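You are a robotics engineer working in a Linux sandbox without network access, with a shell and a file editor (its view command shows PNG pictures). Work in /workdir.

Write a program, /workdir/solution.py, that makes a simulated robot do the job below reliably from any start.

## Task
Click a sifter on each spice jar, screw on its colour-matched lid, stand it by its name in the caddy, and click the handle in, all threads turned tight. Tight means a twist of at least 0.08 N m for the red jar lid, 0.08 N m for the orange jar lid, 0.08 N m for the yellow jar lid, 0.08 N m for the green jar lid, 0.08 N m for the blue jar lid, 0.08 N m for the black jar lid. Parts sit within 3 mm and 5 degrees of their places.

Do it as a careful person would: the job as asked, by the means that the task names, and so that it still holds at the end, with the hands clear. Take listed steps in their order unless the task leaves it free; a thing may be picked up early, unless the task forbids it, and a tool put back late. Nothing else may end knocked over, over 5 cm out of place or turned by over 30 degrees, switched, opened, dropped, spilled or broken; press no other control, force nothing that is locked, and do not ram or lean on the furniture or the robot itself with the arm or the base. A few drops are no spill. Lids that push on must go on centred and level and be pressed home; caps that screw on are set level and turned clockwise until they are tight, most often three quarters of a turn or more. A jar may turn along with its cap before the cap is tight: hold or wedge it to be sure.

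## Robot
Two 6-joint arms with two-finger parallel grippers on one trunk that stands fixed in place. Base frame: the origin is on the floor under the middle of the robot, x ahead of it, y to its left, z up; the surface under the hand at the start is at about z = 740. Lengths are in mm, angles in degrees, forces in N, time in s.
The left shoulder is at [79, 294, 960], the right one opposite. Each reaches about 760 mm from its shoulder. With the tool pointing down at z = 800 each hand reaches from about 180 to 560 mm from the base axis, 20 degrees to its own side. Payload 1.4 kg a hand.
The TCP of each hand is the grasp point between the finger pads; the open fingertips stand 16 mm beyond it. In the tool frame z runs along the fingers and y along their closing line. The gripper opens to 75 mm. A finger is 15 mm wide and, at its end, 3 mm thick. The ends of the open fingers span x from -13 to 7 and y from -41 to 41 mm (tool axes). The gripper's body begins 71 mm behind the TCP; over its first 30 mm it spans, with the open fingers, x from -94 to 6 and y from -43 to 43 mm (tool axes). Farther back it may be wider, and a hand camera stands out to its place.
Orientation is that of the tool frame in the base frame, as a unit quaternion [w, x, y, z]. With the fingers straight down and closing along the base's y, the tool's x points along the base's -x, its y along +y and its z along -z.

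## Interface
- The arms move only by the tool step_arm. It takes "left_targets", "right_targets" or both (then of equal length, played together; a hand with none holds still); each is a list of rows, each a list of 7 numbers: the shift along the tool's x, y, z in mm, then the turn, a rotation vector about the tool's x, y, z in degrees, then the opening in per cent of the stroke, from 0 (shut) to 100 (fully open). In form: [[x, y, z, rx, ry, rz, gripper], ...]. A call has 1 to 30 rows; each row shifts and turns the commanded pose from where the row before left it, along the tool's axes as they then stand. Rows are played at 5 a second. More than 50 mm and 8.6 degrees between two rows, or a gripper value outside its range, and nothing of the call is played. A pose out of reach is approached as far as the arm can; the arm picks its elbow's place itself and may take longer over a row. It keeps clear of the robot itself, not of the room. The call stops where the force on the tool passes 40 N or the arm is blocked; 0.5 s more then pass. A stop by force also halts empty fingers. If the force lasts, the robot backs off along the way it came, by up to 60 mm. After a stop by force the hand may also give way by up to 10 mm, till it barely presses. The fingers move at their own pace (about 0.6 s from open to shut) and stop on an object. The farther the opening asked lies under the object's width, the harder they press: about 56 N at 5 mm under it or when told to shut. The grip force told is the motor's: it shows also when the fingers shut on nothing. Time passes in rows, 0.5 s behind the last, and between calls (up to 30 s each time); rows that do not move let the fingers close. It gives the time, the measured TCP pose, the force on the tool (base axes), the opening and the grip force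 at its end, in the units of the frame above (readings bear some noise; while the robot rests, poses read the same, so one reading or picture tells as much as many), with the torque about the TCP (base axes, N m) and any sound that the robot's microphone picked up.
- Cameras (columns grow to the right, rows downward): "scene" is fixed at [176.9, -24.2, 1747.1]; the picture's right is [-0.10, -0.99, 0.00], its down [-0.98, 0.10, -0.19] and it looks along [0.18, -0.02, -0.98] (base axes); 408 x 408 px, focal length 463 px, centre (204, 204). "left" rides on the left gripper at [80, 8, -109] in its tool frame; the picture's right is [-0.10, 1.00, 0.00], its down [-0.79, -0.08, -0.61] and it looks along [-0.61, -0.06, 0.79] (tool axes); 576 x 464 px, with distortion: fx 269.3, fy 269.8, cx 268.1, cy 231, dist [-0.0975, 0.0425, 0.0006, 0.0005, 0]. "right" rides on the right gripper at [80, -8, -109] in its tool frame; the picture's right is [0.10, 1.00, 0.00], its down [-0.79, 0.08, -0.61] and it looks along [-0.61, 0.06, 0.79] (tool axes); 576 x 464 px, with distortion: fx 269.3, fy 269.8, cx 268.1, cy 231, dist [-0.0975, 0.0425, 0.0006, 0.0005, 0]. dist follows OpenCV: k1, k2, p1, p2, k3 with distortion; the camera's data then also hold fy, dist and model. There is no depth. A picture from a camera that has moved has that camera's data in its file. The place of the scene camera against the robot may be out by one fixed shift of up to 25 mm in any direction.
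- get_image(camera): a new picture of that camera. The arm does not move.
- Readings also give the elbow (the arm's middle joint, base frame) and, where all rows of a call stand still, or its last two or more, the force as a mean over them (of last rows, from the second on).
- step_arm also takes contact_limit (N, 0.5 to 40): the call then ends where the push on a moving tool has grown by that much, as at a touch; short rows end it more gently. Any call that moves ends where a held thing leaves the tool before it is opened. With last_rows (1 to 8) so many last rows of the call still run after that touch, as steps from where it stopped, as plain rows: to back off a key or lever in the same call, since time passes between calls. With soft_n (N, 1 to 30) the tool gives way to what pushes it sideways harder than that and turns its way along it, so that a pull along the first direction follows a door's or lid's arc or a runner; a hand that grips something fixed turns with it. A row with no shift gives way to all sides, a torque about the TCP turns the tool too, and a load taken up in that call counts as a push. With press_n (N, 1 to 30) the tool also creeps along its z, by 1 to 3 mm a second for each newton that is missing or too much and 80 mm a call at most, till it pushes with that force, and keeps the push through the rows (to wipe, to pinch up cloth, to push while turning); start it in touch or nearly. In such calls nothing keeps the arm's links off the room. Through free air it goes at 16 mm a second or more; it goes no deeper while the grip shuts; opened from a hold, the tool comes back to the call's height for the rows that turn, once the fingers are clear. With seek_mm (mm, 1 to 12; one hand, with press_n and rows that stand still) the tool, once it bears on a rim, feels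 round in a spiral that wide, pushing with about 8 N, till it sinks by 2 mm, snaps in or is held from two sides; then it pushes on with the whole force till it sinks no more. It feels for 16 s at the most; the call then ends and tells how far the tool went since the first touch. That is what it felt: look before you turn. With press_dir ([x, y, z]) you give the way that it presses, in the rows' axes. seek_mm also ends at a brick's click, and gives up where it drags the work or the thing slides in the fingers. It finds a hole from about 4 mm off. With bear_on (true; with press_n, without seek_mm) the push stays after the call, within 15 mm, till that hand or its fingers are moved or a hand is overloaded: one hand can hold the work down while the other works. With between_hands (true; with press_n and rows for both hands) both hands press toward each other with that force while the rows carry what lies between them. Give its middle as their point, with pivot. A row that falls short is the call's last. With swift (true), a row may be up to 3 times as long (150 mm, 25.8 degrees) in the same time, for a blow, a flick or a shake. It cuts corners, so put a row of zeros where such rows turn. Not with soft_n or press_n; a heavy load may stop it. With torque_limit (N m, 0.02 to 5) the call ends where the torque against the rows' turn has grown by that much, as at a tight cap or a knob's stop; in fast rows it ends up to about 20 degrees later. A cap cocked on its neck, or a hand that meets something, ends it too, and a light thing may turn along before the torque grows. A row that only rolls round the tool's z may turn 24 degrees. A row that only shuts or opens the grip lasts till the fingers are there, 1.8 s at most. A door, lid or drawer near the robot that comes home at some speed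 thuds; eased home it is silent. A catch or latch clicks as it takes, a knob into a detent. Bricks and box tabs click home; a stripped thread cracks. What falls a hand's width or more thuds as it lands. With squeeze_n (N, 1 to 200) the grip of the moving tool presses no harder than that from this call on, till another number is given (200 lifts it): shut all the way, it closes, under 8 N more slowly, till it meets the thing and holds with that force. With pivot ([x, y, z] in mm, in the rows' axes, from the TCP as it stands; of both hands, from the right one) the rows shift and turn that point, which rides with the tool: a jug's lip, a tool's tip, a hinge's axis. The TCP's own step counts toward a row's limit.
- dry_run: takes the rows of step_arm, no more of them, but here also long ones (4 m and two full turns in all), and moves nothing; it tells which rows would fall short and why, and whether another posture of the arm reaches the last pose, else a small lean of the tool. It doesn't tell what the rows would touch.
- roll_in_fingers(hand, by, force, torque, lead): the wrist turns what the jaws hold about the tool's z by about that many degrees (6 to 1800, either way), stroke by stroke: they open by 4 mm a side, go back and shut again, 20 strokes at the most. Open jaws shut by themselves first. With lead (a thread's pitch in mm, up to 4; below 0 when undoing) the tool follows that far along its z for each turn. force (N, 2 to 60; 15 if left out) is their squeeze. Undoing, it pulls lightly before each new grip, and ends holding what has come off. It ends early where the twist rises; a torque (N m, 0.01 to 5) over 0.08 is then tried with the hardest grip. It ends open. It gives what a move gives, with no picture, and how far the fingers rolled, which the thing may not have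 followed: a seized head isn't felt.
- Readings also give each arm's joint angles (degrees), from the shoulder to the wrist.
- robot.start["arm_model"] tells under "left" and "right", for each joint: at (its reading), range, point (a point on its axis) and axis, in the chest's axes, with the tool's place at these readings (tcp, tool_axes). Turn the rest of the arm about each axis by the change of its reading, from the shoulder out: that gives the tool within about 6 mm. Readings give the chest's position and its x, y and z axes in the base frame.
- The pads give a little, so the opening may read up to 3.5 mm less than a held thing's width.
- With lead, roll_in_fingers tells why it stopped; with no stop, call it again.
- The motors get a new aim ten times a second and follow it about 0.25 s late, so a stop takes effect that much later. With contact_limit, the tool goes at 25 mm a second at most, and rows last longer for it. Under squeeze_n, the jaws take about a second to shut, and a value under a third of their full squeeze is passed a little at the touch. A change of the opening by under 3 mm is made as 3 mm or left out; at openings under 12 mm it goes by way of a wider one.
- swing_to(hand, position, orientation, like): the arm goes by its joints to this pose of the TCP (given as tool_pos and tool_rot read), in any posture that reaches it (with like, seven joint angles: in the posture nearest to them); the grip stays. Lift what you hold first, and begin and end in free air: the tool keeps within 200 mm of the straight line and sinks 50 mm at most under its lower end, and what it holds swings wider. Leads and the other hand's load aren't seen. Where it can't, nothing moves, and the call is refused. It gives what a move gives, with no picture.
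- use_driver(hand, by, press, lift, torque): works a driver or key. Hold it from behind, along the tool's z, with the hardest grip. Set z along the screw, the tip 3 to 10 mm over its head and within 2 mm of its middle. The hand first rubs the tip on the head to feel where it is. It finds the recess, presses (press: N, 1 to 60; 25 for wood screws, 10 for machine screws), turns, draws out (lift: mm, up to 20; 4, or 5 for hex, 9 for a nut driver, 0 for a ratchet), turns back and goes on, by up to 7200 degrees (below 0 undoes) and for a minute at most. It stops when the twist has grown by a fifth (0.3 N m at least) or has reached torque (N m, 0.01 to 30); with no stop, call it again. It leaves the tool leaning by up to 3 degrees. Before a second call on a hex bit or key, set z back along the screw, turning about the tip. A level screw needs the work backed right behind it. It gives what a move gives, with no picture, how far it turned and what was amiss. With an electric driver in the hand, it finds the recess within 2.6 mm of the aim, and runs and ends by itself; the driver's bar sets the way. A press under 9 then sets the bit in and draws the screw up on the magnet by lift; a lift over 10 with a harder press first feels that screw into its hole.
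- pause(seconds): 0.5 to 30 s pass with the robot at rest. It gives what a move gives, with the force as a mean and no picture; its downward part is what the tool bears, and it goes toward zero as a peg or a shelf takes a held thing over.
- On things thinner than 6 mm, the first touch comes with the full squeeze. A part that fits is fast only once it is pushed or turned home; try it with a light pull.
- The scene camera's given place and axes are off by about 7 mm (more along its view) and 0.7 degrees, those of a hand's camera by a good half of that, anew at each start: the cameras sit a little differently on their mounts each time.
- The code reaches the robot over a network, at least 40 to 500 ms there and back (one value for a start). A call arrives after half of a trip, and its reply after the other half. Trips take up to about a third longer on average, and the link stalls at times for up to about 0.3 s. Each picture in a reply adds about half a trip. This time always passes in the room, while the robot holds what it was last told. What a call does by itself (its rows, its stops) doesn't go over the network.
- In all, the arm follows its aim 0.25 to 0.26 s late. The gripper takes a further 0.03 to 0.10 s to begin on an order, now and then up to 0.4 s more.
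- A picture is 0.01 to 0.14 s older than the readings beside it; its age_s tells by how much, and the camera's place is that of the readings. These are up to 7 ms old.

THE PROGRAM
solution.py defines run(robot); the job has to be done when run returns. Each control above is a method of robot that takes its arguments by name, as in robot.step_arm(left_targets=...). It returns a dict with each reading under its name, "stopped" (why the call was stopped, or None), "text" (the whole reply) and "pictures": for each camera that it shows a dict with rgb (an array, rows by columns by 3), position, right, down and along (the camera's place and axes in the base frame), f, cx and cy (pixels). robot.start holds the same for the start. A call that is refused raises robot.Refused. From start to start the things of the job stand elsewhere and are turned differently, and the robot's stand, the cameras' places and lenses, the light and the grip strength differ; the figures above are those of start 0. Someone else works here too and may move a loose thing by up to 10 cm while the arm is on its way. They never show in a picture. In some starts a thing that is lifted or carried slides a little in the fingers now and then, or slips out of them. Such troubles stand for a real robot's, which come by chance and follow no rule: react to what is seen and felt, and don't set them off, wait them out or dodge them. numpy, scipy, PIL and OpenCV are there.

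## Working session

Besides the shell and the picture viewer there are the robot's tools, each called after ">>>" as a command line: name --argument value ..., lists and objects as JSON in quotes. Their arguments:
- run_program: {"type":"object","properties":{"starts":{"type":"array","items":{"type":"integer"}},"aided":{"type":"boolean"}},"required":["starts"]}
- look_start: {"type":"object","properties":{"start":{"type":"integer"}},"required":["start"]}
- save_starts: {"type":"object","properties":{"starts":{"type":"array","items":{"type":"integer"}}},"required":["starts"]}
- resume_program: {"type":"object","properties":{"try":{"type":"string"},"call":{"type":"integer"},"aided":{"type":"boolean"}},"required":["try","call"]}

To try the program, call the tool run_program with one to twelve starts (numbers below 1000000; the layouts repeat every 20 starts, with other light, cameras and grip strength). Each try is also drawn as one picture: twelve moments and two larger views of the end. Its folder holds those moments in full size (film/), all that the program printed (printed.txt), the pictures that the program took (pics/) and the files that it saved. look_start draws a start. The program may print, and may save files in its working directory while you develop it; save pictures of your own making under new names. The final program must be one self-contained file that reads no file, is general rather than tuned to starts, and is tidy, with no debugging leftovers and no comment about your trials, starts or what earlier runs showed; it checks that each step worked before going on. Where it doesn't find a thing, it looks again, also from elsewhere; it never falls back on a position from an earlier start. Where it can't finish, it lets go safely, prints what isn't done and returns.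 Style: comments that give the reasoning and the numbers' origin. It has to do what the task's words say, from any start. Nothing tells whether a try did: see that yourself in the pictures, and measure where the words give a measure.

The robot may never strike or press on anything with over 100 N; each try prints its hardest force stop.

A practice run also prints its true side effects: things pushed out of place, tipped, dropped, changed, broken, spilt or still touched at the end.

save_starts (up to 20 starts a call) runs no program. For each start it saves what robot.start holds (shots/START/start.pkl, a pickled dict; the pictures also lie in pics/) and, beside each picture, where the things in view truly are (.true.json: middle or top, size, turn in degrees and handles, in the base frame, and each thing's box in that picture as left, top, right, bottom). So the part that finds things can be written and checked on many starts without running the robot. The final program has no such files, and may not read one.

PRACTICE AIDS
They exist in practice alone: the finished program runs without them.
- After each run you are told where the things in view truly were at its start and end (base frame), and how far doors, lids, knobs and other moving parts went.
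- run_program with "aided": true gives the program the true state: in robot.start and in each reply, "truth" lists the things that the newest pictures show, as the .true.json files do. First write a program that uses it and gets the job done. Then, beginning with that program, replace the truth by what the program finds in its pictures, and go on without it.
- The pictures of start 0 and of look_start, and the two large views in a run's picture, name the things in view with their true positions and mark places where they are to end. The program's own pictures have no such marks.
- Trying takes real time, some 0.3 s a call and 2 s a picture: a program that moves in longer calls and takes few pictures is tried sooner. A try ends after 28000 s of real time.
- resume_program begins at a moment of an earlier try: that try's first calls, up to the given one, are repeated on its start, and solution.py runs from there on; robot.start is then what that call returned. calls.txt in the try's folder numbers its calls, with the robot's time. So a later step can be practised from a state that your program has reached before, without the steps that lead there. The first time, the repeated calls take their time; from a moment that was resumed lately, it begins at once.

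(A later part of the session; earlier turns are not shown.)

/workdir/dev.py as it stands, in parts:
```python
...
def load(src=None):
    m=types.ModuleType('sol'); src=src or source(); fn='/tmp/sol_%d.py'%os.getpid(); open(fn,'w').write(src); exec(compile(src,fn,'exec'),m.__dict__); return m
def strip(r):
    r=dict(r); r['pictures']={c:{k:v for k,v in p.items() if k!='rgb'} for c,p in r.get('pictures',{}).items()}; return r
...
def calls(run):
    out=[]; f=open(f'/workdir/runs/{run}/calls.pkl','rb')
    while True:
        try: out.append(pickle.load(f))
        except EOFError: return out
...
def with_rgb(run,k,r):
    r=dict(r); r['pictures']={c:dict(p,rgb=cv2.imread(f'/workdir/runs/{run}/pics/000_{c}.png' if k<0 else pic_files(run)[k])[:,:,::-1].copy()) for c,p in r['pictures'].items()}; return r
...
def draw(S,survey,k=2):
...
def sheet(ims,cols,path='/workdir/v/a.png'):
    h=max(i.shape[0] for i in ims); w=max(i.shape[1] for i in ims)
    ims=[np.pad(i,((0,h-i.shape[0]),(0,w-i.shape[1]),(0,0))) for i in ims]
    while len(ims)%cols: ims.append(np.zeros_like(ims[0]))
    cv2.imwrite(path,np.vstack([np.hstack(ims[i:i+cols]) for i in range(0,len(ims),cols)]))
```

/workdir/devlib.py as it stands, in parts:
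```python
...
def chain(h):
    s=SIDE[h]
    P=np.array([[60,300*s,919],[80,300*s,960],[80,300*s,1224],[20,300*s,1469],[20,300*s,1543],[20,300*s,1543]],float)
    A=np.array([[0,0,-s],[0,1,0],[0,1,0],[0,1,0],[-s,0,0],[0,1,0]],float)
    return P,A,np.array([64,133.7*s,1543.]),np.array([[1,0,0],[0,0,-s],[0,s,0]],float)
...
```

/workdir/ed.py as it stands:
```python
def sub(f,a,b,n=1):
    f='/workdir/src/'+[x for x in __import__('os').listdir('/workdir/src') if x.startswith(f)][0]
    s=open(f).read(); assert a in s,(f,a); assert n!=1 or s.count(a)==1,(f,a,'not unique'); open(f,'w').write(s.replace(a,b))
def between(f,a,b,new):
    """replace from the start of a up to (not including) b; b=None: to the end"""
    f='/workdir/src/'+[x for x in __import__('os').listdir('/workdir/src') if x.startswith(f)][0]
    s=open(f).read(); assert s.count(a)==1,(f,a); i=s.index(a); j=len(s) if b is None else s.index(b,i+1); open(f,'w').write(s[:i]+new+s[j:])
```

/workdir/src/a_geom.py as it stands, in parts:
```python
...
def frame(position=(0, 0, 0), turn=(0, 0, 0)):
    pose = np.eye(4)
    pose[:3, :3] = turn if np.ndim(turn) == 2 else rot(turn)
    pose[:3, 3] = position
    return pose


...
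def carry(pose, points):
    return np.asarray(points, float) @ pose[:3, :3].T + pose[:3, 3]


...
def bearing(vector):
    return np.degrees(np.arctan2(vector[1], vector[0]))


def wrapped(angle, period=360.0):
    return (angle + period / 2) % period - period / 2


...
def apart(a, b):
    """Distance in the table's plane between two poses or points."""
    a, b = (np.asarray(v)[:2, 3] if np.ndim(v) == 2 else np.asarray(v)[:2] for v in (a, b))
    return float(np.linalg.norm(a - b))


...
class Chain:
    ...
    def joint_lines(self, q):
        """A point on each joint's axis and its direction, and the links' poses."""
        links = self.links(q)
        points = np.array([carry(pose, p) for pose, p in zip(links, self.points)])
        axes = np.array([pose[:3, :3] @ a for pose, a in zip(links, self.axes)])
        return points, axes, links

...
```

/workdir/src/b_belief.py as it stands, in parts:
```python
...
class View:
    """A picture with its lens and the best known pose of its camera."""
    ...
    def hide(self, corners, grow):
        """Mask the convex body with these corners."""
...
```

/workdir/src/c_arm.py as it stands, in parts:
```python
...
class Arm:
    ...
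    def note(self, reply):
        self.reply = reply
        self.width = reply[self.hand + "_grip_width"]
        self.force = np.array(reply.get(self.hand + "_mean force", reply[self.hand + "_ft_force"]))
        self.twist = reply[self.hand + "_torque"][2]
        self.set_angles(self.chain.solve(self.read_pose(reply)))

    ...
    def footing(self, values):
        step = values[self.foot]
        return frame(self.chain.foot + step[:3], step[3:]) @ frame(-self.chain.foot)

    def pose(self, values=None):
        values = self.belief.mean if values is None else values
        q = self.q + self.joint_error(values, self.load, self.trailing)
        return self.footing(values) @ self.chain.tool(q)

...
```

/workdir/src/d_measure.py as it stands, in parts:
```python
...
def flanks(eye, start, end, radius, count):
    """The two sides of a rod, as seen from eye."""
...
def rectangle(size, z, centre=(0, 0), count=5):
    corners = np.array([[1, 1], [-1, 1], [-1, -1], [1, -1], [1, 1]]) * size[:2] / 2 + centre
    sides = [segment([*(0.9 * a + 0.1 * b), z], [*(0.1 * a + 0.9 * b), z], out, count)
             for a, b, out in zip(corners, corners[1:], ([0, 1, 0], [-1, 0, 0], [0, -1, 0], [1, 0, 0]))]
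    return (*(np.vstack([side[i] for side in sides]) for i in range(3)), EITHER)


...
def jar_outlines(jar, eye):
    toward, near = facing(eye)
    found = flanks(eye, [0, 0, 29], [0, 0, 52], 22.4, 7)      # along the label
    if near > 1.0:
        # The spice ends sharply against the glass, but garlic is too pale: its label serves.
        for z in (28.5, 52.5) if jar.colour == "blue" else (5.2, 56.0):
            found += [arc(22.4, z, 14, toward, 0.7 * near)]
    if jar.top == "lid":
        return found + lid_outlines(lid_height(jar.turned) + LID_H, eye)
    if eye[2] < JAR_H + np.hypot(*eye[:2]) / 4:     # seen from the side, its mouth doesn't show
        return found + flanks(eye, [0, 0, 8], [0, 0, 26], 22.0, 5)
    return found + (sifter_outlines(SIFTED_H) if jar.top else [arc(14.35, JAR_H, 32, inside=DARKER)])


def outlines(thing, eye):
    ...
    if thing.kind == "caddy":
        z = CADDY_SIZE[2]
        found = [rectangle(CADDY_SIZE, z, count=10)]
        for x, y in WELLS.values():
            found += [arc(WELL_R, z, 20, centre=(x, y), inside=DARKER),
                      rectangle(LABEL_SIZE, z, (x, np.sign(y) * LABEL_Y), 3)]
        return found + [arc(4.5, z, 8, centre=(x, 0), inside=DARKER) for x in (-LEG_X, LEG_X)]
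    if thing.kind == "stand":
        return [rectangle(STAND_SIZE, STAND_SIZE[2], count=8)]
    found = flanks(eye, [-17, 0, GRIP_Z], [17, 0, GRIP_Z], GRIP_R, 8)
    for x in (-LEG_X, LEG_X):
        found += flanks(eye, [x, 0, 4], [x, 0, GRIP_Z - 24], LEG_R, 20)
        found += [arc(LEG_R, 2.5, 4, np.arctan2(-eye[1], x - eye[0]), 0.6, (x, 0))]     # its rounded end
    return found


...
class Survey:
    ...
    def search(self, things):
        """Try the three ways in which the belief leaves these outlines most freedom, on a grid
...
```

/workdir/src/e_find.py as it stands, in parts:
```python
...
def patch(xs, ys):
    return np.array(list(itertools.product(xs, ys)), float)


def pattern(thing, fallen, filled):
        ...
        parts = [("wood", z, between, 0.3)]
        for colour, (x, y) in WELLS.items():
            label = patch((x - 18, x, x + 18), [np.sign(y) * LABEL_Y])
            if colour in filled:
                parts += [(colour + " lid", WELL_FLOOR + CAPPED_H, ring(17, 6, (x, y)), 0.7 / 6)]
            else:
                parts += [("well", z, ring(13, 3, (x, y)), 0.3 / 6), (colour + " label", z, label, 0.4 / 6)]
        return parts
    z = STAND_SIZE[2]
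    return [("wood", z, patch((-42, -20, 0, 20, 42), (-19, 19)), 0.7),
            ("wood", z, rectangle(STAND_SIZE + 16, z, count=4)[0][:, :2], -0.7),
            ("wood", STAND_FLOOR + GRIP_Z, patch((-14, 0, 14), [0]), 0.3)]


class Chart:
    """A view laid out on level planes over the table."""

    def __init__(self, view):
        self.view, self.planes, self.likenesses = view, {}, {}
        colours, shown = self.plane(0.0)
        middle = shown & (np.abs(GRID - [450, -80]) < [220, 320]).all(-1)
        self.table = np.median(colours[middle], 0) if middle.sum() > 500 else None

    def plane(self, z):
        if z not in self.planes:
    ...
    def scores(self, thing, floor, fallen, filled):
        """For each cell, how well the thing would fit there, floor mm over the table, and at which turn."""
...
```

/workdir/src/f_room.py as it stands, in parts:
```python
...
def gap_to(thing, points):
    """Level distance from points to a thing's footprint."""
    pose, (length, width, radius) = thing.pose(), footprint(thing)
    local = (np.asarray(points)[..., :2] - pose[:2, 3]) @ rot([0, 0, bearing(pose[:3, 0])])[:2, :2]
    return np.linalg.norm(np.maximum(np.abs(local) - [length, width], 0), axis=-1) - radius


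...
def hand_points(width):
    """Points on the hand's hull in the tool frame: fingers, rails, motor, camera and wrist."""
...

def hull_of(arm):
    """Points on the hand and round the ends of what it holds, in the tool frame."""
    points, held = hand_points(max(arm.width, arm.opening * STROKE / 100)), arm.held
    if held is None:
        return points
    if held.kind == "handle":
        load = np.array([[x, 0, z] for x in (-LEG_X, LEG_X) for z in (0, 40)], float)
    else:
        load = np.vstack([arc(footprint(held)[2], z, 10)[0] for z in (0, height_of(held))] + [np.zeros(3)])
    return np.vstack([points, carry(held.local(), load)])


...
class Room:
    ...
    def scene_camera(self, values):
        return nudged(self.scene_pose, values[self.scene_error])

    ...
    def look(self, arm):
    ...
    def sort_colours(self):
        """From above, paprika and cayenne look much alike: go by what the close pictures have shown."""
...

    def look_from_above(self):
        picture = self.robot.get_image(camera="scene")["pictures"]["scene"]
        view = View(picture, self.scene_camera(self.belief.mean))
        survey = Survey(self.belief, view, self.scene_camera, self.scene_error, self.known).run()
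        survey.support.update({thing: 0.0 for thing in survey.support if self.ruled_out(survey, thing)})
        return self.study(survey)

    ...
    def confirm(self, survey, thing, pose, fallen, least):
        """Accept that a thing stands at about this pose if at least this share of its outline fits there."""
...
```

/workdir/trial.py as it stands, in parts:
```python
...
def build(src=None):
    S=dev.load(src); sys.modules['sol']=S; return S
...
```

```bash
cd /workdir && python -c "
import cv2,numpy as np
a=[cv2.resize(cv2.imread(p),None,fx=1.8,fy=1.8) for p in ('runs/032_start200/pics/000_scene.png','runs/021_start78/pics/000_scene.png')]
cv2.imwrite('v/a.png',np.hstack(a))"; cat dev.py; cat t6.py
```

```text
"""development helpers: build, record, replay, draw"""
import glob, pickle, json, os, sys, time, types
import numpy as np, cv2
np.set_printoptions(precision=2,suppress=True,linewidth=200)
def source(): return ''.join(open(f).read() for f in sorted(glob.glob('/workdir/src/*.py')))
def load(src=None):
    m=types.ModuleType('sol'); src=src or source(); fn='/tmp/sol_%d.py'%os.getpid(); open(fn,'w').write(src); exec(compile(src,fn,'exec'),m.__dict__); return m
def strip(r):
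    r=dict(r); r['pictures']={c:{k:v for k,v in p.items() if k!='rgb'} for c,p in r.get('pictures',{}).items()}; return r
class Recorder:
    def __init__(s,robot):
        s._r=robot; s.Refused=robot.Refused; s.start=robot.start; s.n=0; s.k=0; s.pics=0; s.pre=None; s.clock=0; s.f=open('calls.pkl','wb'); pickle.dump(('start',{},strip(robot.start)),s.f); s.truth=robot.start.get('truth')
    def __getattr__(s,name):
        def call(**kw):
            s.n+=1; s.pics+=name=='get_image'
            try: r=getattr(s._r,name)(**kw)
            except s.Refused as e:
                pickle.dump((name,kw,{'refused':str(e)}),s.f); s.f.flush(); raise
            pickle.dump((name,kw,strip(r)),s.f); s.f.flush(); s.truth=r.get('truth') or s.truth; s.clock=r.get('clock',s.clock); return r
        return call
def calls(run):
    out=[]; f=open(f'/workdir/runs/{run}/calls.pkl','rb')
    while True:
        try: out.append(pickle.load(f))
        except EOFError: return out
def pic_files(run):
    fs=sorted(glob.glob(f'/workdir/runs/{run}/pics/*.png'),key=lambda f:int(os.path.basename(f).split('_')[0])); return [f for f in fs if not os.path.basename(f).startswith('000_')]
def with_rgb(run,k,r):
    r=dict(r); r['pictures']={c:dict(p,rgb=cv2.imread(f'/workdir/runs/{run}/pics/000_{c}.png' if k<0 else pic_files(run)[k])[:,:,::-1].copy()) for c,p in r['pictures'].items()}; return r
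class End(BaseException): pass
class Replay:
    class Refused(Exception): pass
    def __init__(s,run,stop=10**9):
        s.run=run; s.c=calls(run); s.n=0; s.stop=stop; s.kk=-1; s.k=0; s.pre=None; s.clock=0; s.start=with_rgb(run,-1,s.c[0][2]); s.truth=s.start.get('truth')
    def __getattr__(s,name):
        def call(**kw):
            s.n+=1
            if s.n>=min(len(s.c),s.stop) or s.c[s.n][0]!=name: raise End(s.n)
            r=s.c[s.n][2]
            if 'refused' in r: raise s.Refused(r['refused'])
            s.truth=r.get('truth') or s.truth
            s.kk+=name=='get_image'; s.pics=s.kk+1; s.clock=r.get('clock',s.clock)
            return with_rgb(s.run,s.kk,r)
        return call
def draw(S,survey,k=2):
    v=survey.view; im=v.rgb[:,:,::-1].copy(); cs,_=cv2.findContours(v.hidden,cv2.RETR_LIST,cv2.CHAIN_APPROX_SIMPLE); cv2.drawContours(im,cs,-1,(255,0,255),1)
    im=cv2.resize(im,None,fx=k,fy=k,interpolation=cv2.INTER_CUBIC)
    for t in [S.Trace(v,th,survey.things) for th in survey.things if th.rough is not None]:
        if len(t)<12: continue
        o,ok=t.edges(v,2); px=v.project(t.points())
        for p,g in zip(px,ok&(abs(o)<.9)): cv2.circle(im,tuple(int(x) for x in ((p+.5)*k-.5)*16),int(8*k),(0,255,0) if g else (0,0,255),-1,cv2.LINE_AA,4)
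        cv2.putText(im,'%.2f'%survey.support.get(t.thing,0),tuple(int(x) for x in px.mean(0)*k),0,.2*k,(255,0,0),1,cv2.LINE_AA)
    return im
def sheet(ims,cols,path='/workdir/v/a.png'):
    h=max(i.shape[0] for i in ims); w=max(i.shape[1] for i in ims)
    ims=[np.pad(i,((0,h-i.shape[0]),(0,w-i.shape[1]),(0,0))) for i in ims]
    while len(ims)%cols: ims.append(np.zeros_like(ims[0]))
    cv2.imwrite(path,np.vstack([np.hstack(ims[i:i+cols]) for i in range(0,len(ims),cols)]))
"""finder on start pictures of many starts: ghosts and wrong colours"""
from fd import *
L=pickle.load(open('layouts.pkl','rb'))
for s in map(int,sys.argv[1:]):
    st=pickle.load(open(f'shots/{s}/start.pkl','rb')); F=Fake(st,st['pictures']['scene']); room=Room(F); sv=room.look_from_above()
    e=errors(room,truth(s)); m=np.nanmedian(e,0); lay=L[s%20]; bad=[]
    for t in room.known:
        if t.kind=='handle': continue
        d=[(np.linalg.norm(t.at[:2]-m-p),k,c,y) for k,c,p,y in lay if k!='handle']; d,k,c,y=min(d,key=lambda x:x[0])
        if d>8 or k!=t.kind or c!=t.colour or (k=='caddy' and abs(wrapped(y-bearing(t.pose()[:3,0])))>4): bad.append('%s@%s~%s %s %.0f sup%.2f'%(t,(t.at[:2]-m).round(),c,k,d,sv.support[t]))
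    ch=Chart(sv.view); js=[j for j in room.jars if j in room.known]; sc={j:ch.scores(j,0.0,[])[0] for j in room.jars}; mg=[]
    for j in js:
        near=np.linalg.norm(GRID-j.at[:2],axis=-1)<6; v={o:sc[o][near].max() for o in room.jars}; o=max((o for o in v if o is not j),key=v.get); mg.append((round(float(v[j]-v[o]),2),j.colour,o.colour))
    print(s,'tab',ch.table.round(),'unk',[str(t)[:9] for t in room.things if t not in room.known and t.kind!='sifter'],len([t for t in room.sifters if t in room.known]),'minmargin',min(mg) if mg else '','BAD' if bad else '',bad or '',flush=True)
```

View /workdir/v/a.png

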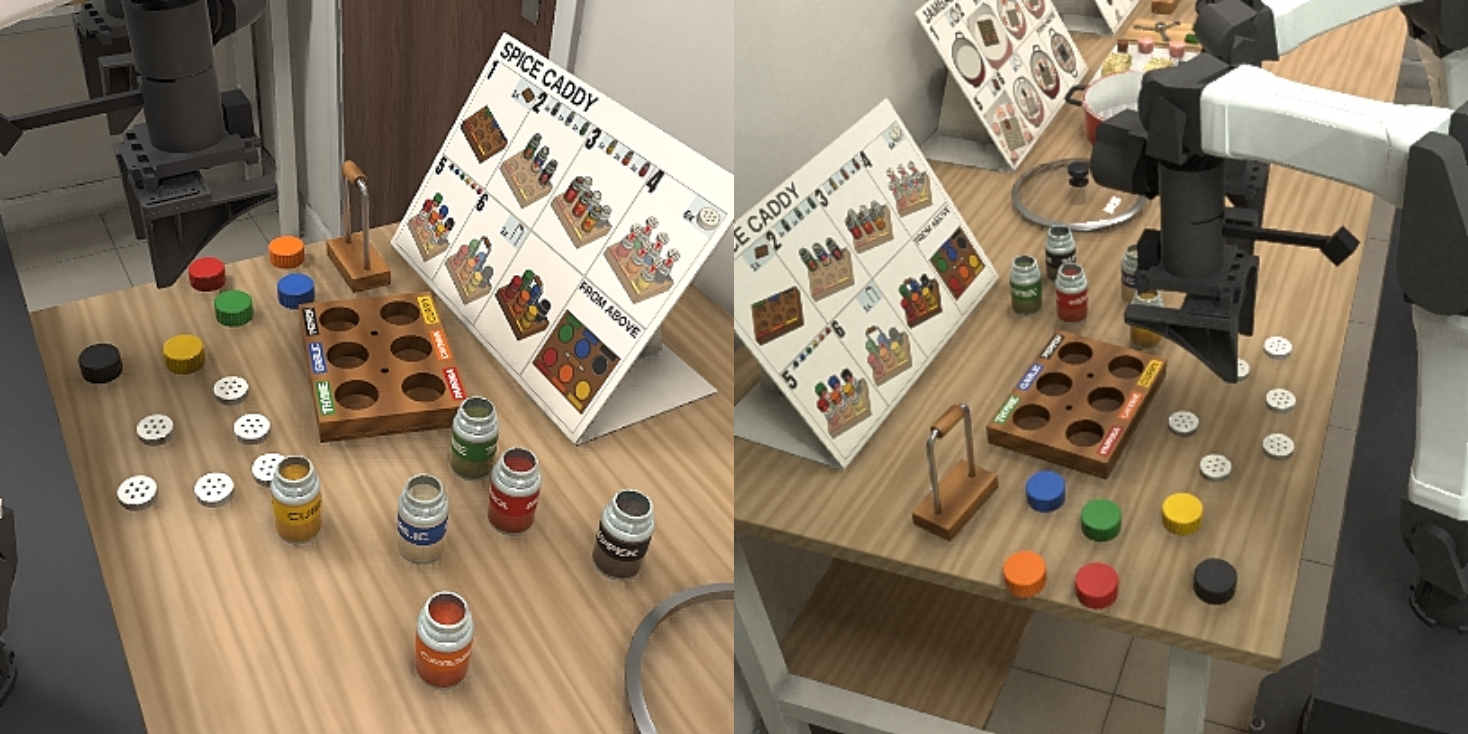

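```bash
cd /workdir && cp -r src src_bak_1500 && cat fd.py | head -30; cat > t52.py <<'E'
"""hand cameras alone: feed the first lookouts of recorded runs to the finder"""
from dev import *
import trial
S=trial.build(); L=pickle.load(open('layouts.pkl','rb'))
class Fake:
    class Refused(Exception): pass
    def __init__(s,start): s.start=start
    def get_image(s,camera): return s.next
def check(room,lay):
    def near(t,m): return min(((np.linalg.norm(t.at[:2]-m-p),k,c,y,p) for k,c,p,y in lay if k==t.kind),key=lambda x:x[0])
    ts=[t for t in room.known if t.kind!='handle']; m=np.median([t.at[:2]-near(t,0)[4] for t in ts],0); bad=[]
    for t in ts:
        d,k,c,y,p=near(t,m); e=S.wrapped(y-S.bearing(t.pose()[:3,0]),360 if k=='caddy' else 180) if k in('caddy','stand') else 0
        if d>6 or c!=t.colour or abs(e)>4: bad.append('%s~%s d%.0f y%.0f'%(t,c or '',d,e))
    return bad,[str(t) for t in room.things if t not in room.known],[str(t) for t in room.missed]
def go(run,verbose=False):
    c=calls(run); F=Fake(with_rgb(run,-1,c[0][2])); room=S.Job(F); k=-1; n=0; ims=[]; lay=L[int(run.split('start')[1])%20]; hist=[]
    for a in room.arms: a.send=lambda *a,**k:None
    for name,kw,r in c[1:]:
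        if name=='get_image':
            k+=1
            if kw['camera']=='scene': continue
            F.next=with_rgb(run,k,r); sv=room.look(next(a for a in room.arms if a.hand==kw['camera'])); room.sort_colours(); n+=1; ims.append(draw(S,sv))
            if room.known: hist.append(check(room,lay))
            if verbose: print(n,hist[-1:])
            if n==10: break
        elif 'refused' not in r:
            for a in room.arms: a.note(r)
    print(run,'bad/unknown/missed',*hist[-1],'| on the way',sorted({b.split('~')[0] for h in hist for b in h[0] if float(b.split(' d')[1].split()[0])>20 or abs(float(b.split(' y')[-1]))>10}),flush=True)
    return ims
if __name__=='__main__':
    for run in sys.argv[1:]: ims=go(run,len(sys.argv)==2)
    pickle.dump(ims,open('/tmp/ims.pkl','wb'))
E
export OMP_NUM_THREADS=1; R=$(ls runs | grep -E "^(020|021)_" | head -20); python t52.py $(echo "$R" | head -10) > /tmp/a.txt 2>&1 & python t52.py $(echo "$R" | tail -10) 032_start200 > /tmp/b.txt 2>&1; wait; cat /tmp/a.txt /tmp/b.txt
```

```text
from dev import *
S=load(); globals().update({k:v for k,v in S.__dict__.items() if not k.startswith('__')})
COL=dict(paprika='red',cayenne='orange',curry='yellow',thyme='green',garlic='blue',pepper='black')
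def truth(s):
    tr=json.load(open(glob.glob(f'/workdir/shots/{s%20}/pics/*scene.true.json')[0])); return tr['things'] if isinstance(tr,dict) else tr
def errors(room,tr):
    out=[]
    for t in tr:
        n=t['name'].split(); k=n[-1]; c=COL.get(n[0]) if k=='jar' else n[0] if k=='lid' else None
        m=[th for th in room.known if th.kind==k and th.colour==c]
        out.append(min([th.at[:2]-t['centre'][:2] for th in m],key=np.linalg.norm) if m else [np.nan]*2)
    return np.array(out)
class Fake:
    def __init__(s,start,pic): s.start=start; s.pic=pic
    def get_image(s,camera): return {'pictures':{camera:s.pic}}
if __name__=='__main__':
  ims=[]; L={}
  for s in range(20):
    st=pickle.load(open(f'shots/{s}/start.pkl','rb')); pic=st['pictures']['scene']
    if s in (3,5,7,8,13,14,15,16):
        r=f'012_start{s}'; pic=with_rgb(r,0,[x for x in calls(r) if x[0]=='get_image'][0][2])['pictures']['scene']
    room=Room(Fake(st,pic)); t=time.time(); sv=room.look_from_above(); e=errors(room,truth(s)); m=np.nanmedian(e,0); d=np.linalg.norm(e-m,axis=1)
    print(s,'%.1fs'%(time.time()-t),'shift',m,'max',np.sort(d[d==d])[-3:],'unknown',[str(t) for t in room.things if t not in room.known],'stand',room.stand.rough is not None and (room.stand.at[:2]-m,round(bearing(room.stand.pose()[:3,0])),round(sv.support[room.stand],2)))
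    L[s]=[(t.kind,t.colour,t.at[:2]-m,bearing(t.pose()[:3,0])) for t in room.known]; ims.append(draw(S,sv))
  pickle.dump(L,open('layouts0.pkl','wb')); sheet([ims[i] for i in (0,2,4,10,11,12)],3)
020_start60 bad/unknown/missed ['stand~ d151 y-81'] [] [] | on the way ['black jar', 'stand']
020_start61 bad/unknown/missed ['stand~ d13 y12', 'black jar~red d2 y0'] ['red jar'] [] | on the way ['stand']
020_start62 bad/unknown/missed ['black lid~red d69 y0'] ['stand', 'handle', 'green jar', 'red jar'] [] | on the way ['black lid']
020_start63 bad/unknown/missed ['stand~ d17 y6'] ['green jar'] [] | on the way ['black jar', 'stand']
020_start64 bad/unknown/missed ['black jar~green d33 y0'] ['green jar', 'red jar'] [] | on the way ['black jar', 'stand']
020_start65 bad/unknown/missed ['stand~ d32 y88'] ['black jar'] [] | on the way ['stand']
020_start66 bad/unknown/missed ['stand~ d19 y-1'] ['green jar'] [] | on the way []
020_start67 bad/unknown/missed ['stand~ d13 y-0'] ['red jar'] [] | on the way ['black jar', 'stand']
020_start68 bad/unknown/missed ['stand~ d14 y1'] ['green jar', 'black jar'] [] | on the way ['blue jar']
020_start69 bad/unknown/missed [] [] [] | on the way []
020_start70 bad/unknown/missed ['stand~ d24 y1'] ['green jar'] [] | on the way ['stand']
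020_start71 bad/unknown/missed ['stand~ d15 y-3', 'sifter~ d67 y0'] [] [] | on the way ['sifter', 'yellow jar']
021_start72 bad/unknown/missed ['stand~ d137 y5', 'blue jar~green d380 y0', 'black jar~blue d4 y0', 'black lid~yellow d97 y0'] ['green jar', 'red jar'] ['blue jar'] | on the way ['black lid', 'blue jar', 'stand']
021_start73 bad/unknown/missed [] ['green jar', 'red jar'] [] | on the way []
021_start74 bad/unknown/missed [] ['stand', 'handle'] [] | on the way []
021_start75 bad/unknown/missed [] ['green jar'] [] | on the way ['stand']
021_start76 bad/unknown/missed ['stand~ d13 y-1'] [] [] | on the way ['black jar']
021_start77 bad/unknown/missed ['stand~ d224 y14'] ['red jar'] ['stand'] | on the way ['black jar', 'stand']
021_start78 bad/unknown/missed ['stand~ d13 y20'] ['green jar'] [] | on the way ['stand']
021_start79 bad/unknown/missed [] ['green jar', 'black jar'] [] | on the way []
032_start200 bad/unknown/missed ['stand~ d20 y-2'] [] [] | on the way ['black jar', 'stand']
```

```bash
cd /workdir && python - <<'E'
import glob,re,numpy as np
for f in sorted(glob.glob('runs/0[23]*_start*/log.txt')):
    out=[]
    for l in open(f):
        m=re.search(r'pic (\d+) (\w+).*MOVED (.*?)( new| FALLEN| MISSED| cpu)',l)
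        if m:
            for x in m.group(3).split(';'):
                n,v=x.split('['); v=np.array(v.strip(']').split(),float)
                if np.hypot(*v[:2])>25 and n in('stand','caddy'): out.append('%s %s %.0f@%s'%(m.group(2),n,np.hypot(*v[:2]),m.group(1)))
    if out: print(f.split('/')[1],out)
E
```

```text
030_start96 ['left caddy 33@5', 'left stand 39@5']
031_start96 ['left caddy 33@5', 'left stand 39@5']
032_start200 ['left stand 137@6']
```

```bash
cd /workdir && python - <<'E'
from ed import *
sub('d_',"""        return found + flanks(eye, [0, 0, 8], [0, 0, 26], 22.0, 5)
""","""        return found + flanks(eye, [0, 0, 8], [0, 0, 26], 22.0, 5) or [arc(22.0, 0, 16)]    # or only its foot
""")
sub('d_',"""        return [rectangle(STAND_SIZE, STAND_SIZE[2], count=8)]
""","""        # Seen at a slant, its near sides' lower edges could pass for their upper ones, so they belong to it.
        points, out, way, inside = rectangle(STAND_SIZE, 0, count=4)
        near = ((eye - points) * out).sum(1) > eye[2] / 2
        return [rectangle(STAND_SIZE, STAND_SIZE[2], count=8), (points[near], out[near], way[near], inside)]
""")
sub('f_',"""    def look_from_above(self):
        picture = self.robot.get_image(camera="scene")["pictures"]["scene"]
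        view = View(picture, self.scene_camera(self.belief.mean))
        survey =""","""    def view_from_above(self):
        view = View(self.robot.get_image(camera="scene")["pictures"]["scene"], self.scene_camera(self.belief.mean))
        corners = np.array(list(itertools.product((-36, 36), repeat=3)))        # the links are some 70 mm thick
        for arm in self.arms:
            joints = carry(arm.footing(self.belief.mean), arm.chain.joint_lines(arm.q)[0][:5])
            for start, end in zip(joints, [*joints[1:], carry(arm.pose(), [-44, 0, -100])]):
                view.hide(np.vstack([start + corners, end + corners]), 2)
            view.hide(carry(arm.pose(), hand_points(arm.width)), 2)
        return view

    def look_from_above(self, view):
        survey =""")
E
cat > t53.py <<'E'
"""scene pictures (start and parked) of recorded runs"""
from t52 import *
def views(run):
    c=calls(run); F=Fake(with_rgb(run,-1,c[0][2])); room=S.Job(F); F.next=F.start; vs=[room.view_from_above()]
    for name,kw,r in c[1:]:
        if name=='get_image': F.next=with_rgb(run,0,r); return room,vs+[room.view_from_above()]
        for a in room.arms: a.note(r)
if __name__=='__main__':
  ims=[]
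  for run in sys.argv[1:]:
    for i in 0,1:
        room,vs=views(run); sv=room.look_from_above(vs[i]); ims.append(draw(S,sv)); print(run,i,'hidden %.2f'%(vs[i].hidden>0).mean(),*(check(room,L[int(run.split('start')[1])%20]) if room.known else []))
  sheet(ims,4 if len(ims)>2 else 2)
E
OMP_NUM_THREADS=1 python t53.py 032_start200 021_start78 027_start84 027_start85
```

```text
032_start200 0 hidden 0.13 ['stand~ d14 y13', 'black jar~black d7 y0', 'orange jar~orange d7 y0', 'orange lid~orange d7 y0'] ['red lid'] []
032_start200 1 hidden 0.41
021_start78 0 hidden 0.24 ['green jar~green d7 y0', 'black jar~black d10 y0', 'red jar~red d7 y0'] ['blue jar', 'orange jar', 'yellow jar', 'sifter', 'sifter'] []
021_start78 1 hidden 0.26 ['stand~ d4 y4', 'green jar~yellow d7 y0', 'black jar~red d8 y0'] ['blue jar', 'red jar', 'orange jar', 'yellow jar', 'green lid', 'black lid', 'red lid', 'yellow lid', 'sifter', 'sifter', 'sifter', 'sifter', 'sifter', 'sifter'] []
027_start84 0 hidden 0.22 ['stand~ d8 y2', 'green jar~green d7 y0', 'blue jar~blue d9 y0', 'black jar~black d13 y0', 'red jar~red d9 y0', 'orange jar~orange d9 y0', 'blue lid~blue d7 y0', 'black lid~black d10 y0', 'red lid~red d6 y0', 'orange lid~orange d7 y0'] [] []
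027_start84 1 hidden 0.10 ['stand~ d8 y2', 'green jar~green d7 y0', 'blue jar~blue d9 y0', 'black jar~black d13 y0', 'red jar~red d9 y0', 'orange jar~orange d9 y0', 'blue lid~blue d6 y0', 'black lid~black d10 y0', 'red lid~red d6 y0', 'orange lid~orange d6 y0'] [] []
027_start85 0 hidden 0.16 ['stand~ d6 y-1', 'black jar~black d12 y0'] ['green jar', 'blue jar', 'red jar', 'orange jar', 'yellow jar'] []
027_start85 1 hidden 0.00 ['green jar~green d8 y0', 'blue jar~blue d8 y0', 'black jar~black d11 y0', 'red jar~red d9 y0', 'orange jar~orange d7 y0'] [] []
```

View /workdir/v/a.png

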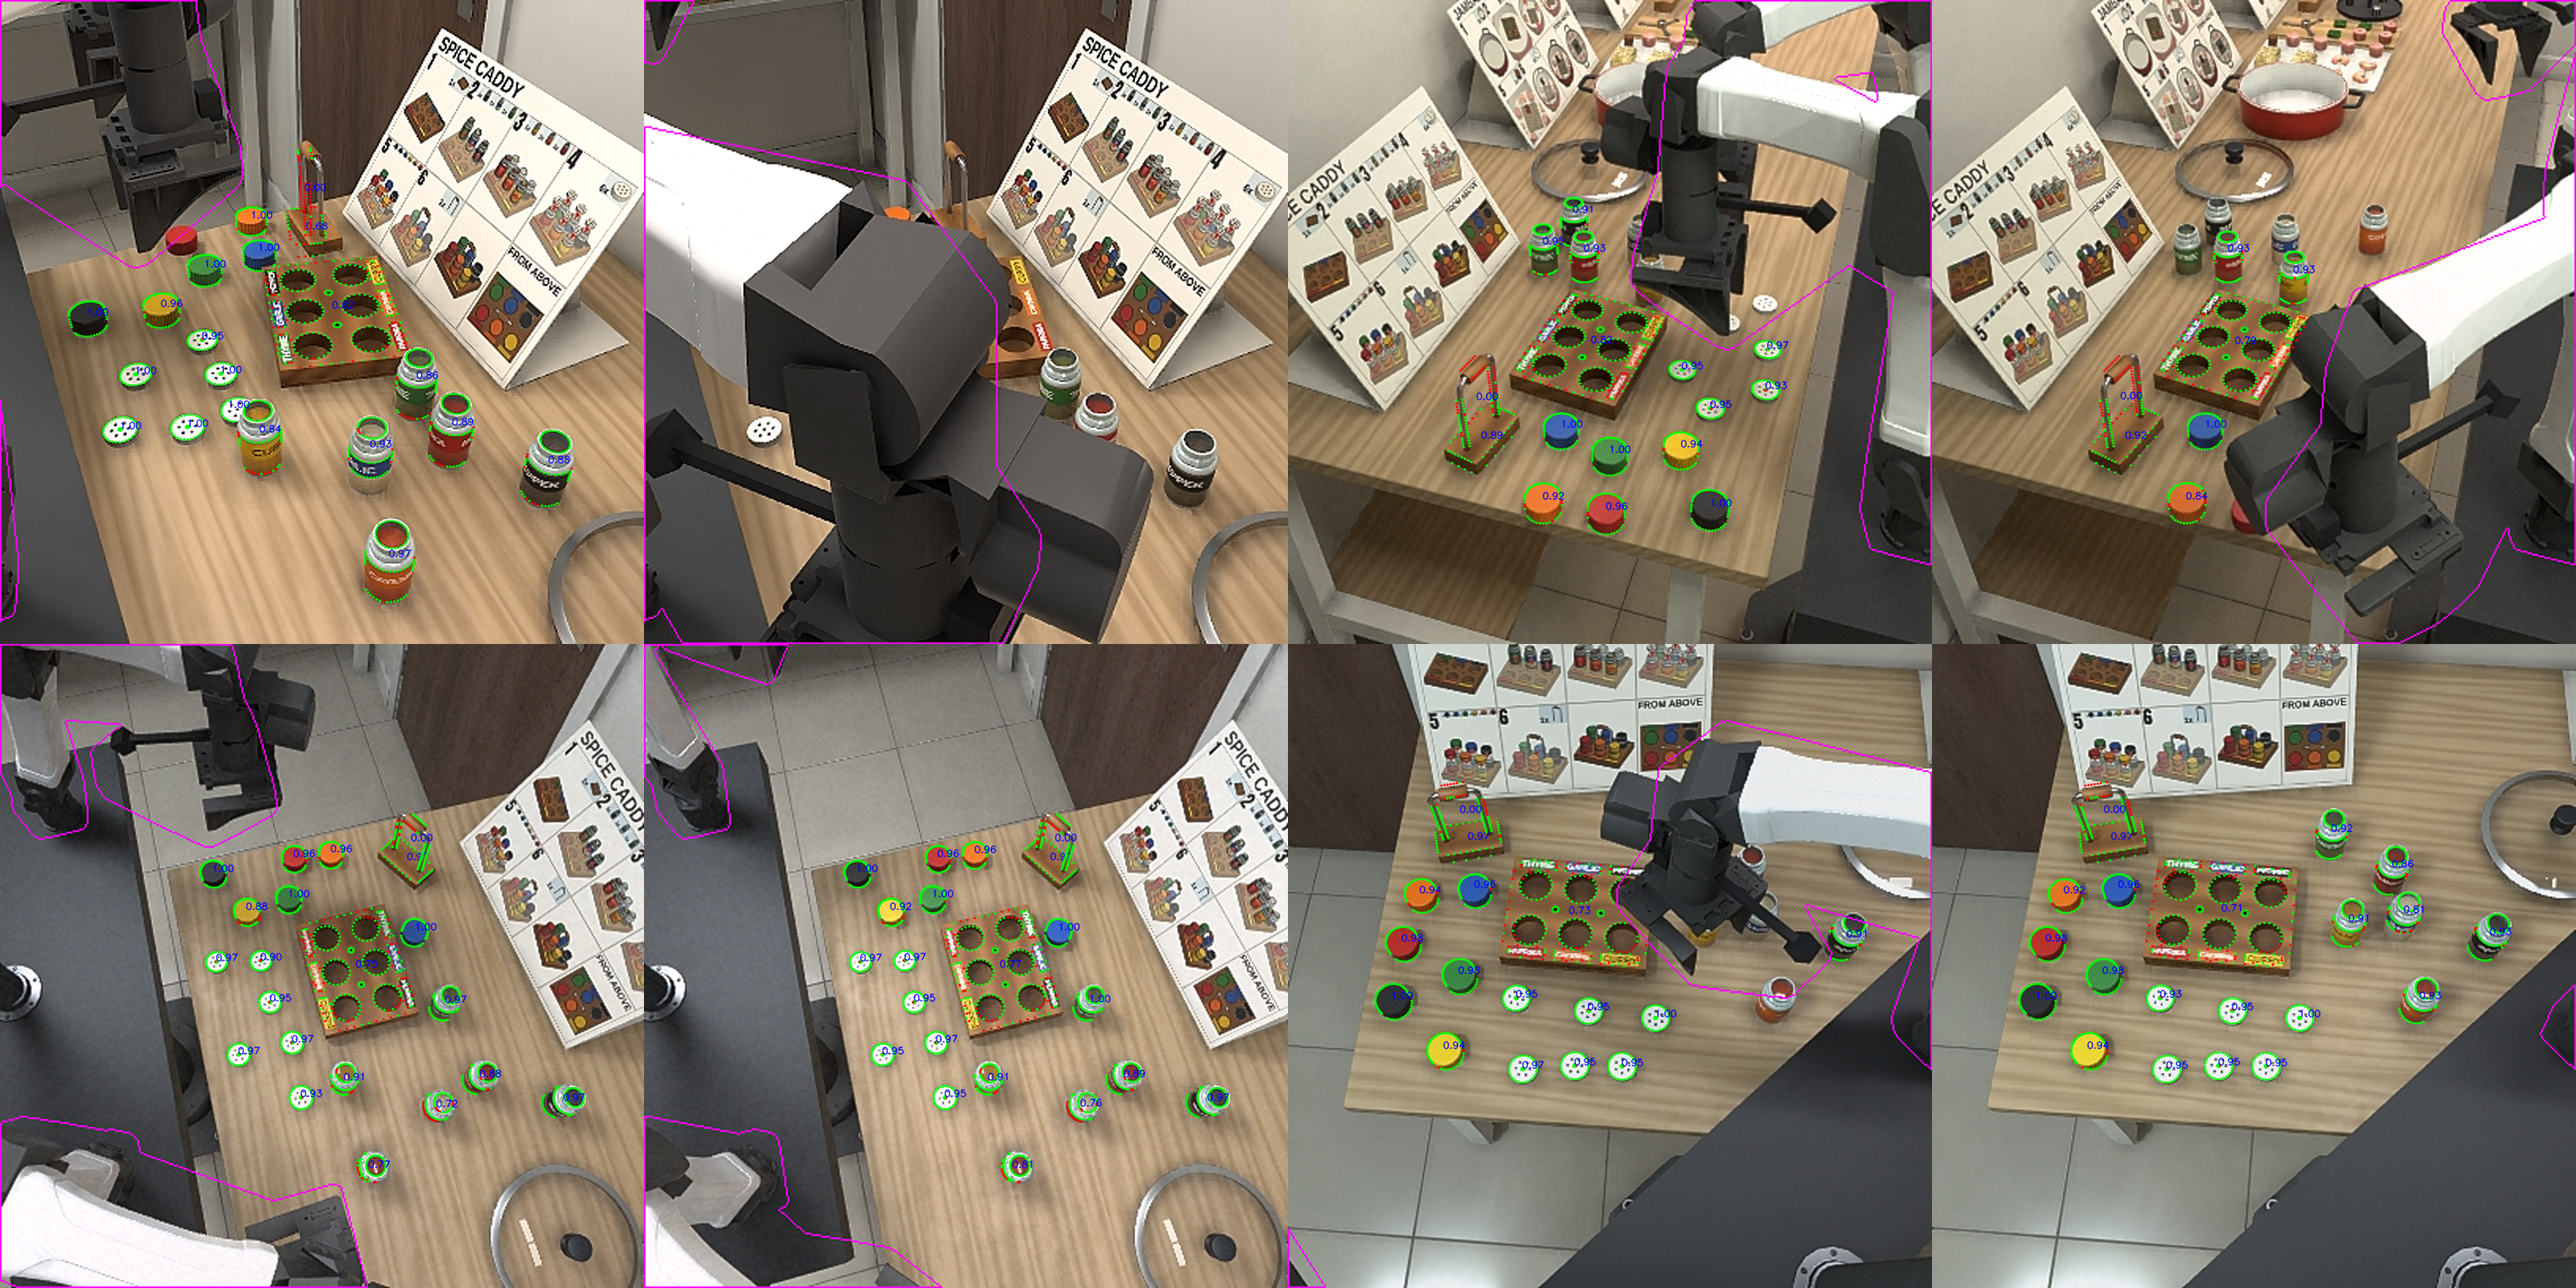

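```bash
cd /workdir && python - <<'E'
from ed import *
between('f_',"        corners = np.array(list(itertools.product((-36, 36)","        return view\n\n    def look_from_above","""        for arm in self.arms:
            hide_arm(view, arm)
""")
sub('f_',"""def hull_of(arm):""","""def hide_arm(view, arm):
    \"\"\"Mask an arm in the scene camera's view. Its links are some 70 mm thick, and a motor stands out at the wrist.\"\"\"
    joints, axes, _ = arm.chain.joint_lines(arm.q)
    motor = joints[4] - 60 * arm.chain.side * axes[4]
    joints = carry(arm.footing(arm.belief.mean), [*joints[:4], motor, joints[4]])
    corners = np.array(list(itertools.product((-36, 36), repeat=3)))
    for start, end in zip(joints, [*joints[1:], carry(arm.pose(), [-44, 0, -100])]):
        view.hide(np.vstack([start + corners, end + corners]), 2)
    view.hide(carry(arm.pose(), hand_points(arm.width)), 2)


def hull_of(arm):""")
between('e_',"    z = STAND_SIZE[2]\n","\n\nclass Chart","""    parts = [("wood", STAND_FLOOR + GRIP_Z, patch((-14, 0, 14), [0]), 0.3)]
    for z in (0, STAND_SIZE[2]):        # its sides are wood too, and show at a slant
        parts += [("wood", z, patch((-42, -20, 0, 20, 42), (-19, 19)), 0.4),
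                  ("wood", z, rectangle(STAND_SIZE + 16, z, count=4)[0][:, :2], -0.35)]
    return parts
""")
E
cat > t54.py <<'E'
"""the stand's candidates in each picture: score, error before and after the fit, support"""
from t52 import *
def go(run):
    c=calls(run); F=Fake(with_rgb(run,-1,c[0][2])); room=S.Job(F); k=-1; n=0; svs=[]
    for a in room.arms: a.send=lambda *a,**k:None
    F.next=F.start; first=room.view_from_above(); svs.append(room.look_from_above(first))
    for name,kw,r in c[1:]:
        if name=='get_image':
            k+=1; F.next=with_rgb(run,k,r)
            svs.append(room.look_from_above(room.view_from_above()) if kw['camera']=='scene' else room.look(next(a for a in room.arms if a.hand==kw['camera']))); n+=1
            if n==11: break
        elif 'refused' not in r:
            for a in room.arms: a.note(r)
    st=room.stand; true=st.pose(); out=[]
    for i,sv in enumerate(svs):
        cam=sv.view.pose.copy()
        if i<2: sv.view.pose=cam=room.scene_camera(room.belief.mean)
        ch=S.Chart(sv.view)
        if ch.table is None: continue
        sc,turn=ch.scores(st,0.0,False,[]); sc=sc*(S.gap_to(room.caddy,S.GRID)>20); cell=np.unravel_index(sc.argmax(),sc.shape)
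        if sc[cell]<.4: continue
        m,cv=room.belief.mean.copy(),room.belief.cov.copy(); ro=st.rough; p=S.frame([*S.GRID[cell],740],[0,0,turn[cell]])
        err=lambda p:'%.0f/%.0f'%(S.apart(p,true),S.wrapped(S.bearing(p[:3,0])-S.bearing(true[:3,0]),180))
        room.confirm(sv,st,p,False,0.0); out.append('%d:%.2f %s>%s s%.2f v%.1f'%(i,sc[cell],err(p),err(st.pose()),sv.support[st],sv.visible[st]))
        st.rough=ro; room.belief.mean,room.belief.cov=m,cv
    print(run,' | '.join(out),flush=True)
for run in sys.argv[1:]: go(run)
E
export OMP_NUM_THREADS=1; R=$(ls runs | grep -E "^(020|021)_" | head -20); python t54.py $(echo "$R" | head -10) > /tmp/a.txt 2>&1 & python t54.py $(echo "$R" | tail -10) 032_start200 > /tmp/b.txt 2>&1; wait; cat /tmp/a.txt /tmp/b.txt
```

```text
020_start60 0:0.50 2/9>0/0 s0.96 v0.9 | 1:0.50 2/9>0/0 s0.93 v0.9 | 8:0.40 5/-79>5/-79 s0.33 v0.9
020_start61 0:0.57 4/-3>0/-0 s0.90 v0.9 | 1:0.56 7/-3>1/-1 s0.90 v0.9
020_start62 0:0.59 7/2>0/1 s0.83 v0.9 | 1:0.58 6/-2>0/-0 s0.93 v0.9 | 8:0.45 5/-38>5/-38 s0.22 v0.9
020_start63 0:0.56 29/84>29/84 s0.19 v0.8 | 1:0.55 44/-84>41/-89 s0.43 v0.9 | 3:0.42 209/-4>209/-5 s0.88 v0.9 | 5:0.42 44/-80>44/-80 s0.03 v0.9
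020_start64 0:0.56 4/0>0/0 s1.00 v1.0 | 1:0.59 4/0>0/0 s1.00 v1.0 | 6:0.41 22/-8>22/-8 s0.12 v0.7 | 8:0.50 1/4>1/-0 s0.97 v1.0 | 11:0.50 4/-4>0/0 s0.94 v1.0
020_start65 0:0.54 2/8>0/0 s0.81 v1.0 | 1:0.53 2/8>0/0 s0.81 v1.0 | 8:0.48 5/-4>2/-0 s1.00 v0.9
020_start66 0:0.62 2/-0>1/0 s0.66 v0.9 | 1:0.65 2/-0>0/-0 s0.90 v0.9 | 3:0.41 9/-0>6/0 s0.94 v1.0 | 5:0.43 260/4>260/4 s0.00 v0.6 | 6:0.48 24/-0>25/-0 s0.62 v0.8 | 7:0.40 303/76>303/76 s0.10 v0.7 | 8:0.46 7/-64>7/-64 s0.14 v0.9
020_start67 0:0.55 3/4>1/-0 s0.96 v0.8 | 1:0.62 6/4>0/1 s0.92 v0.8 | 3:0.45 7/4>7/1 s1.00 v0.9 | 6:0.42 14/-48>14/-48 s0.24 v0.9 | 8:0.42 3/-24>3/-24 s0.15 v0.9 | 11:0.43 3/-44>3/-44 s0.26 v0.9
020_start68 0:0.48 6/-1>1/-0 s0.45 v0.9 | 1:0.53 3/-9>0/-0 s0.96 v0.9 | 3:0.58 17/3>17/3 s0.23 v1.0 | 8:0.55 12/-13>11/-13 s0.41 v0.9 | 10:0.41 6/-45>6/-45 s0.27 v0.9 | 11:0.46 4/-5>0/-0 s0.97 v1.0
020_start69 0:0.58 9/4>1/2 s0.89 v1.0 | 1:0.56 7/-0>1/-0 s0.93 v0.9 | 8:0.41 6/-0>1/-1 s0.95 v0.9
020_start70 0:0.55 4/-2>1/-0 s0.90 v0.9 | 1:0.59 4/-2>1/-0 s0.90 v0.9 | 3:0.55 3/-2>3/0 s0.97 v1.0 | 6:0.50 7/26>7/26 s0.23 v0.7 | 8:0.45 10/18>10/18 s0.25 v1.0 | 11:0.47 4/6>0/-0 s0.94 v1.0
020_start71 0:0.56 5/-0>1/0 s0.96 v0.9 | 1:0.55 5/-0>1/1 s0.96 v0.9 | 3:0.44 22/-0>21/-0 s0.53 v0.9 | 8:0.43 3/8>0/0 s1.00 v0.9
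021_start72 0:0.49 5/2>0/0 s0.97 v0.9 | 1:0.58 5/2>0/0 s0.93 v0.9 | 3:0.46 2/-2>5/-0 s0.86 v0.8 | 11:0.45 3/2>0/-0 s0.91 v1.0
021_start73 0:0.48 2/6>0/0 s0.79 v0.9 | 1:0.56 2/6>0/1 s0.86 v0.9 | 8:0.44 7/2>1/-0 s0.92 v0.9
021_start74 0:0.63 2/4>0/1 s1.00 v0.9 | 1:0.62 6/4>0/0 s0.90 v0.9 | 8:0.41 5/84>5/87 s0.49 v0.9
021_start75 0:0.58 7/2>0/0 s0.97 v0.9 | 1:0.56 7/2>0/0 s0.93 v0.9 | 8:0.46 3/-2>1/0 s0.97 v0.9
021_start76 0:0.66 3/-4>0/-1 s0.84 v0.6 | 1:0.63 3/4>0/0 s0.92 v0.8 | 3:0.41 28/0>23/-0 s0.55 v0.9 | 6:0.43 7/-36>7/-36 s0.26 v0.9 | 8:0.42 4/-44>4/-44 s0.19 v0.9
021_start77 0:0.53 8/-1>1/0 s0.93 v0.9 | 1:0.53 6/3>1/0 s0.97 v0.9
021_start78 0:0.49 5/-1>0/0 s0.92 v0.9 | 1:0.45 5/3>0/0 s0.92 v0.9 | 8:0.40 3/-33>3/-33 s0.15 v0.9
021_start79 0:0.63 5/1>0/-1 s0.96 v0.9 | 1:0.61 4/1>0/-0 s0.89 v0.9 | 3:0.50 21/-7>25/-0 s0.56 v0.9 | 8:0.43 17/-3>17/-3 s0.15 v0.8 | 11:0.41 2/5>0/-0 s0.83 v1.0
032_start200 0:0.51 5/4>0/0 s1.00 v0.9 | 8:0.41 6/-52>6/-52 s0.21 v0.9
```

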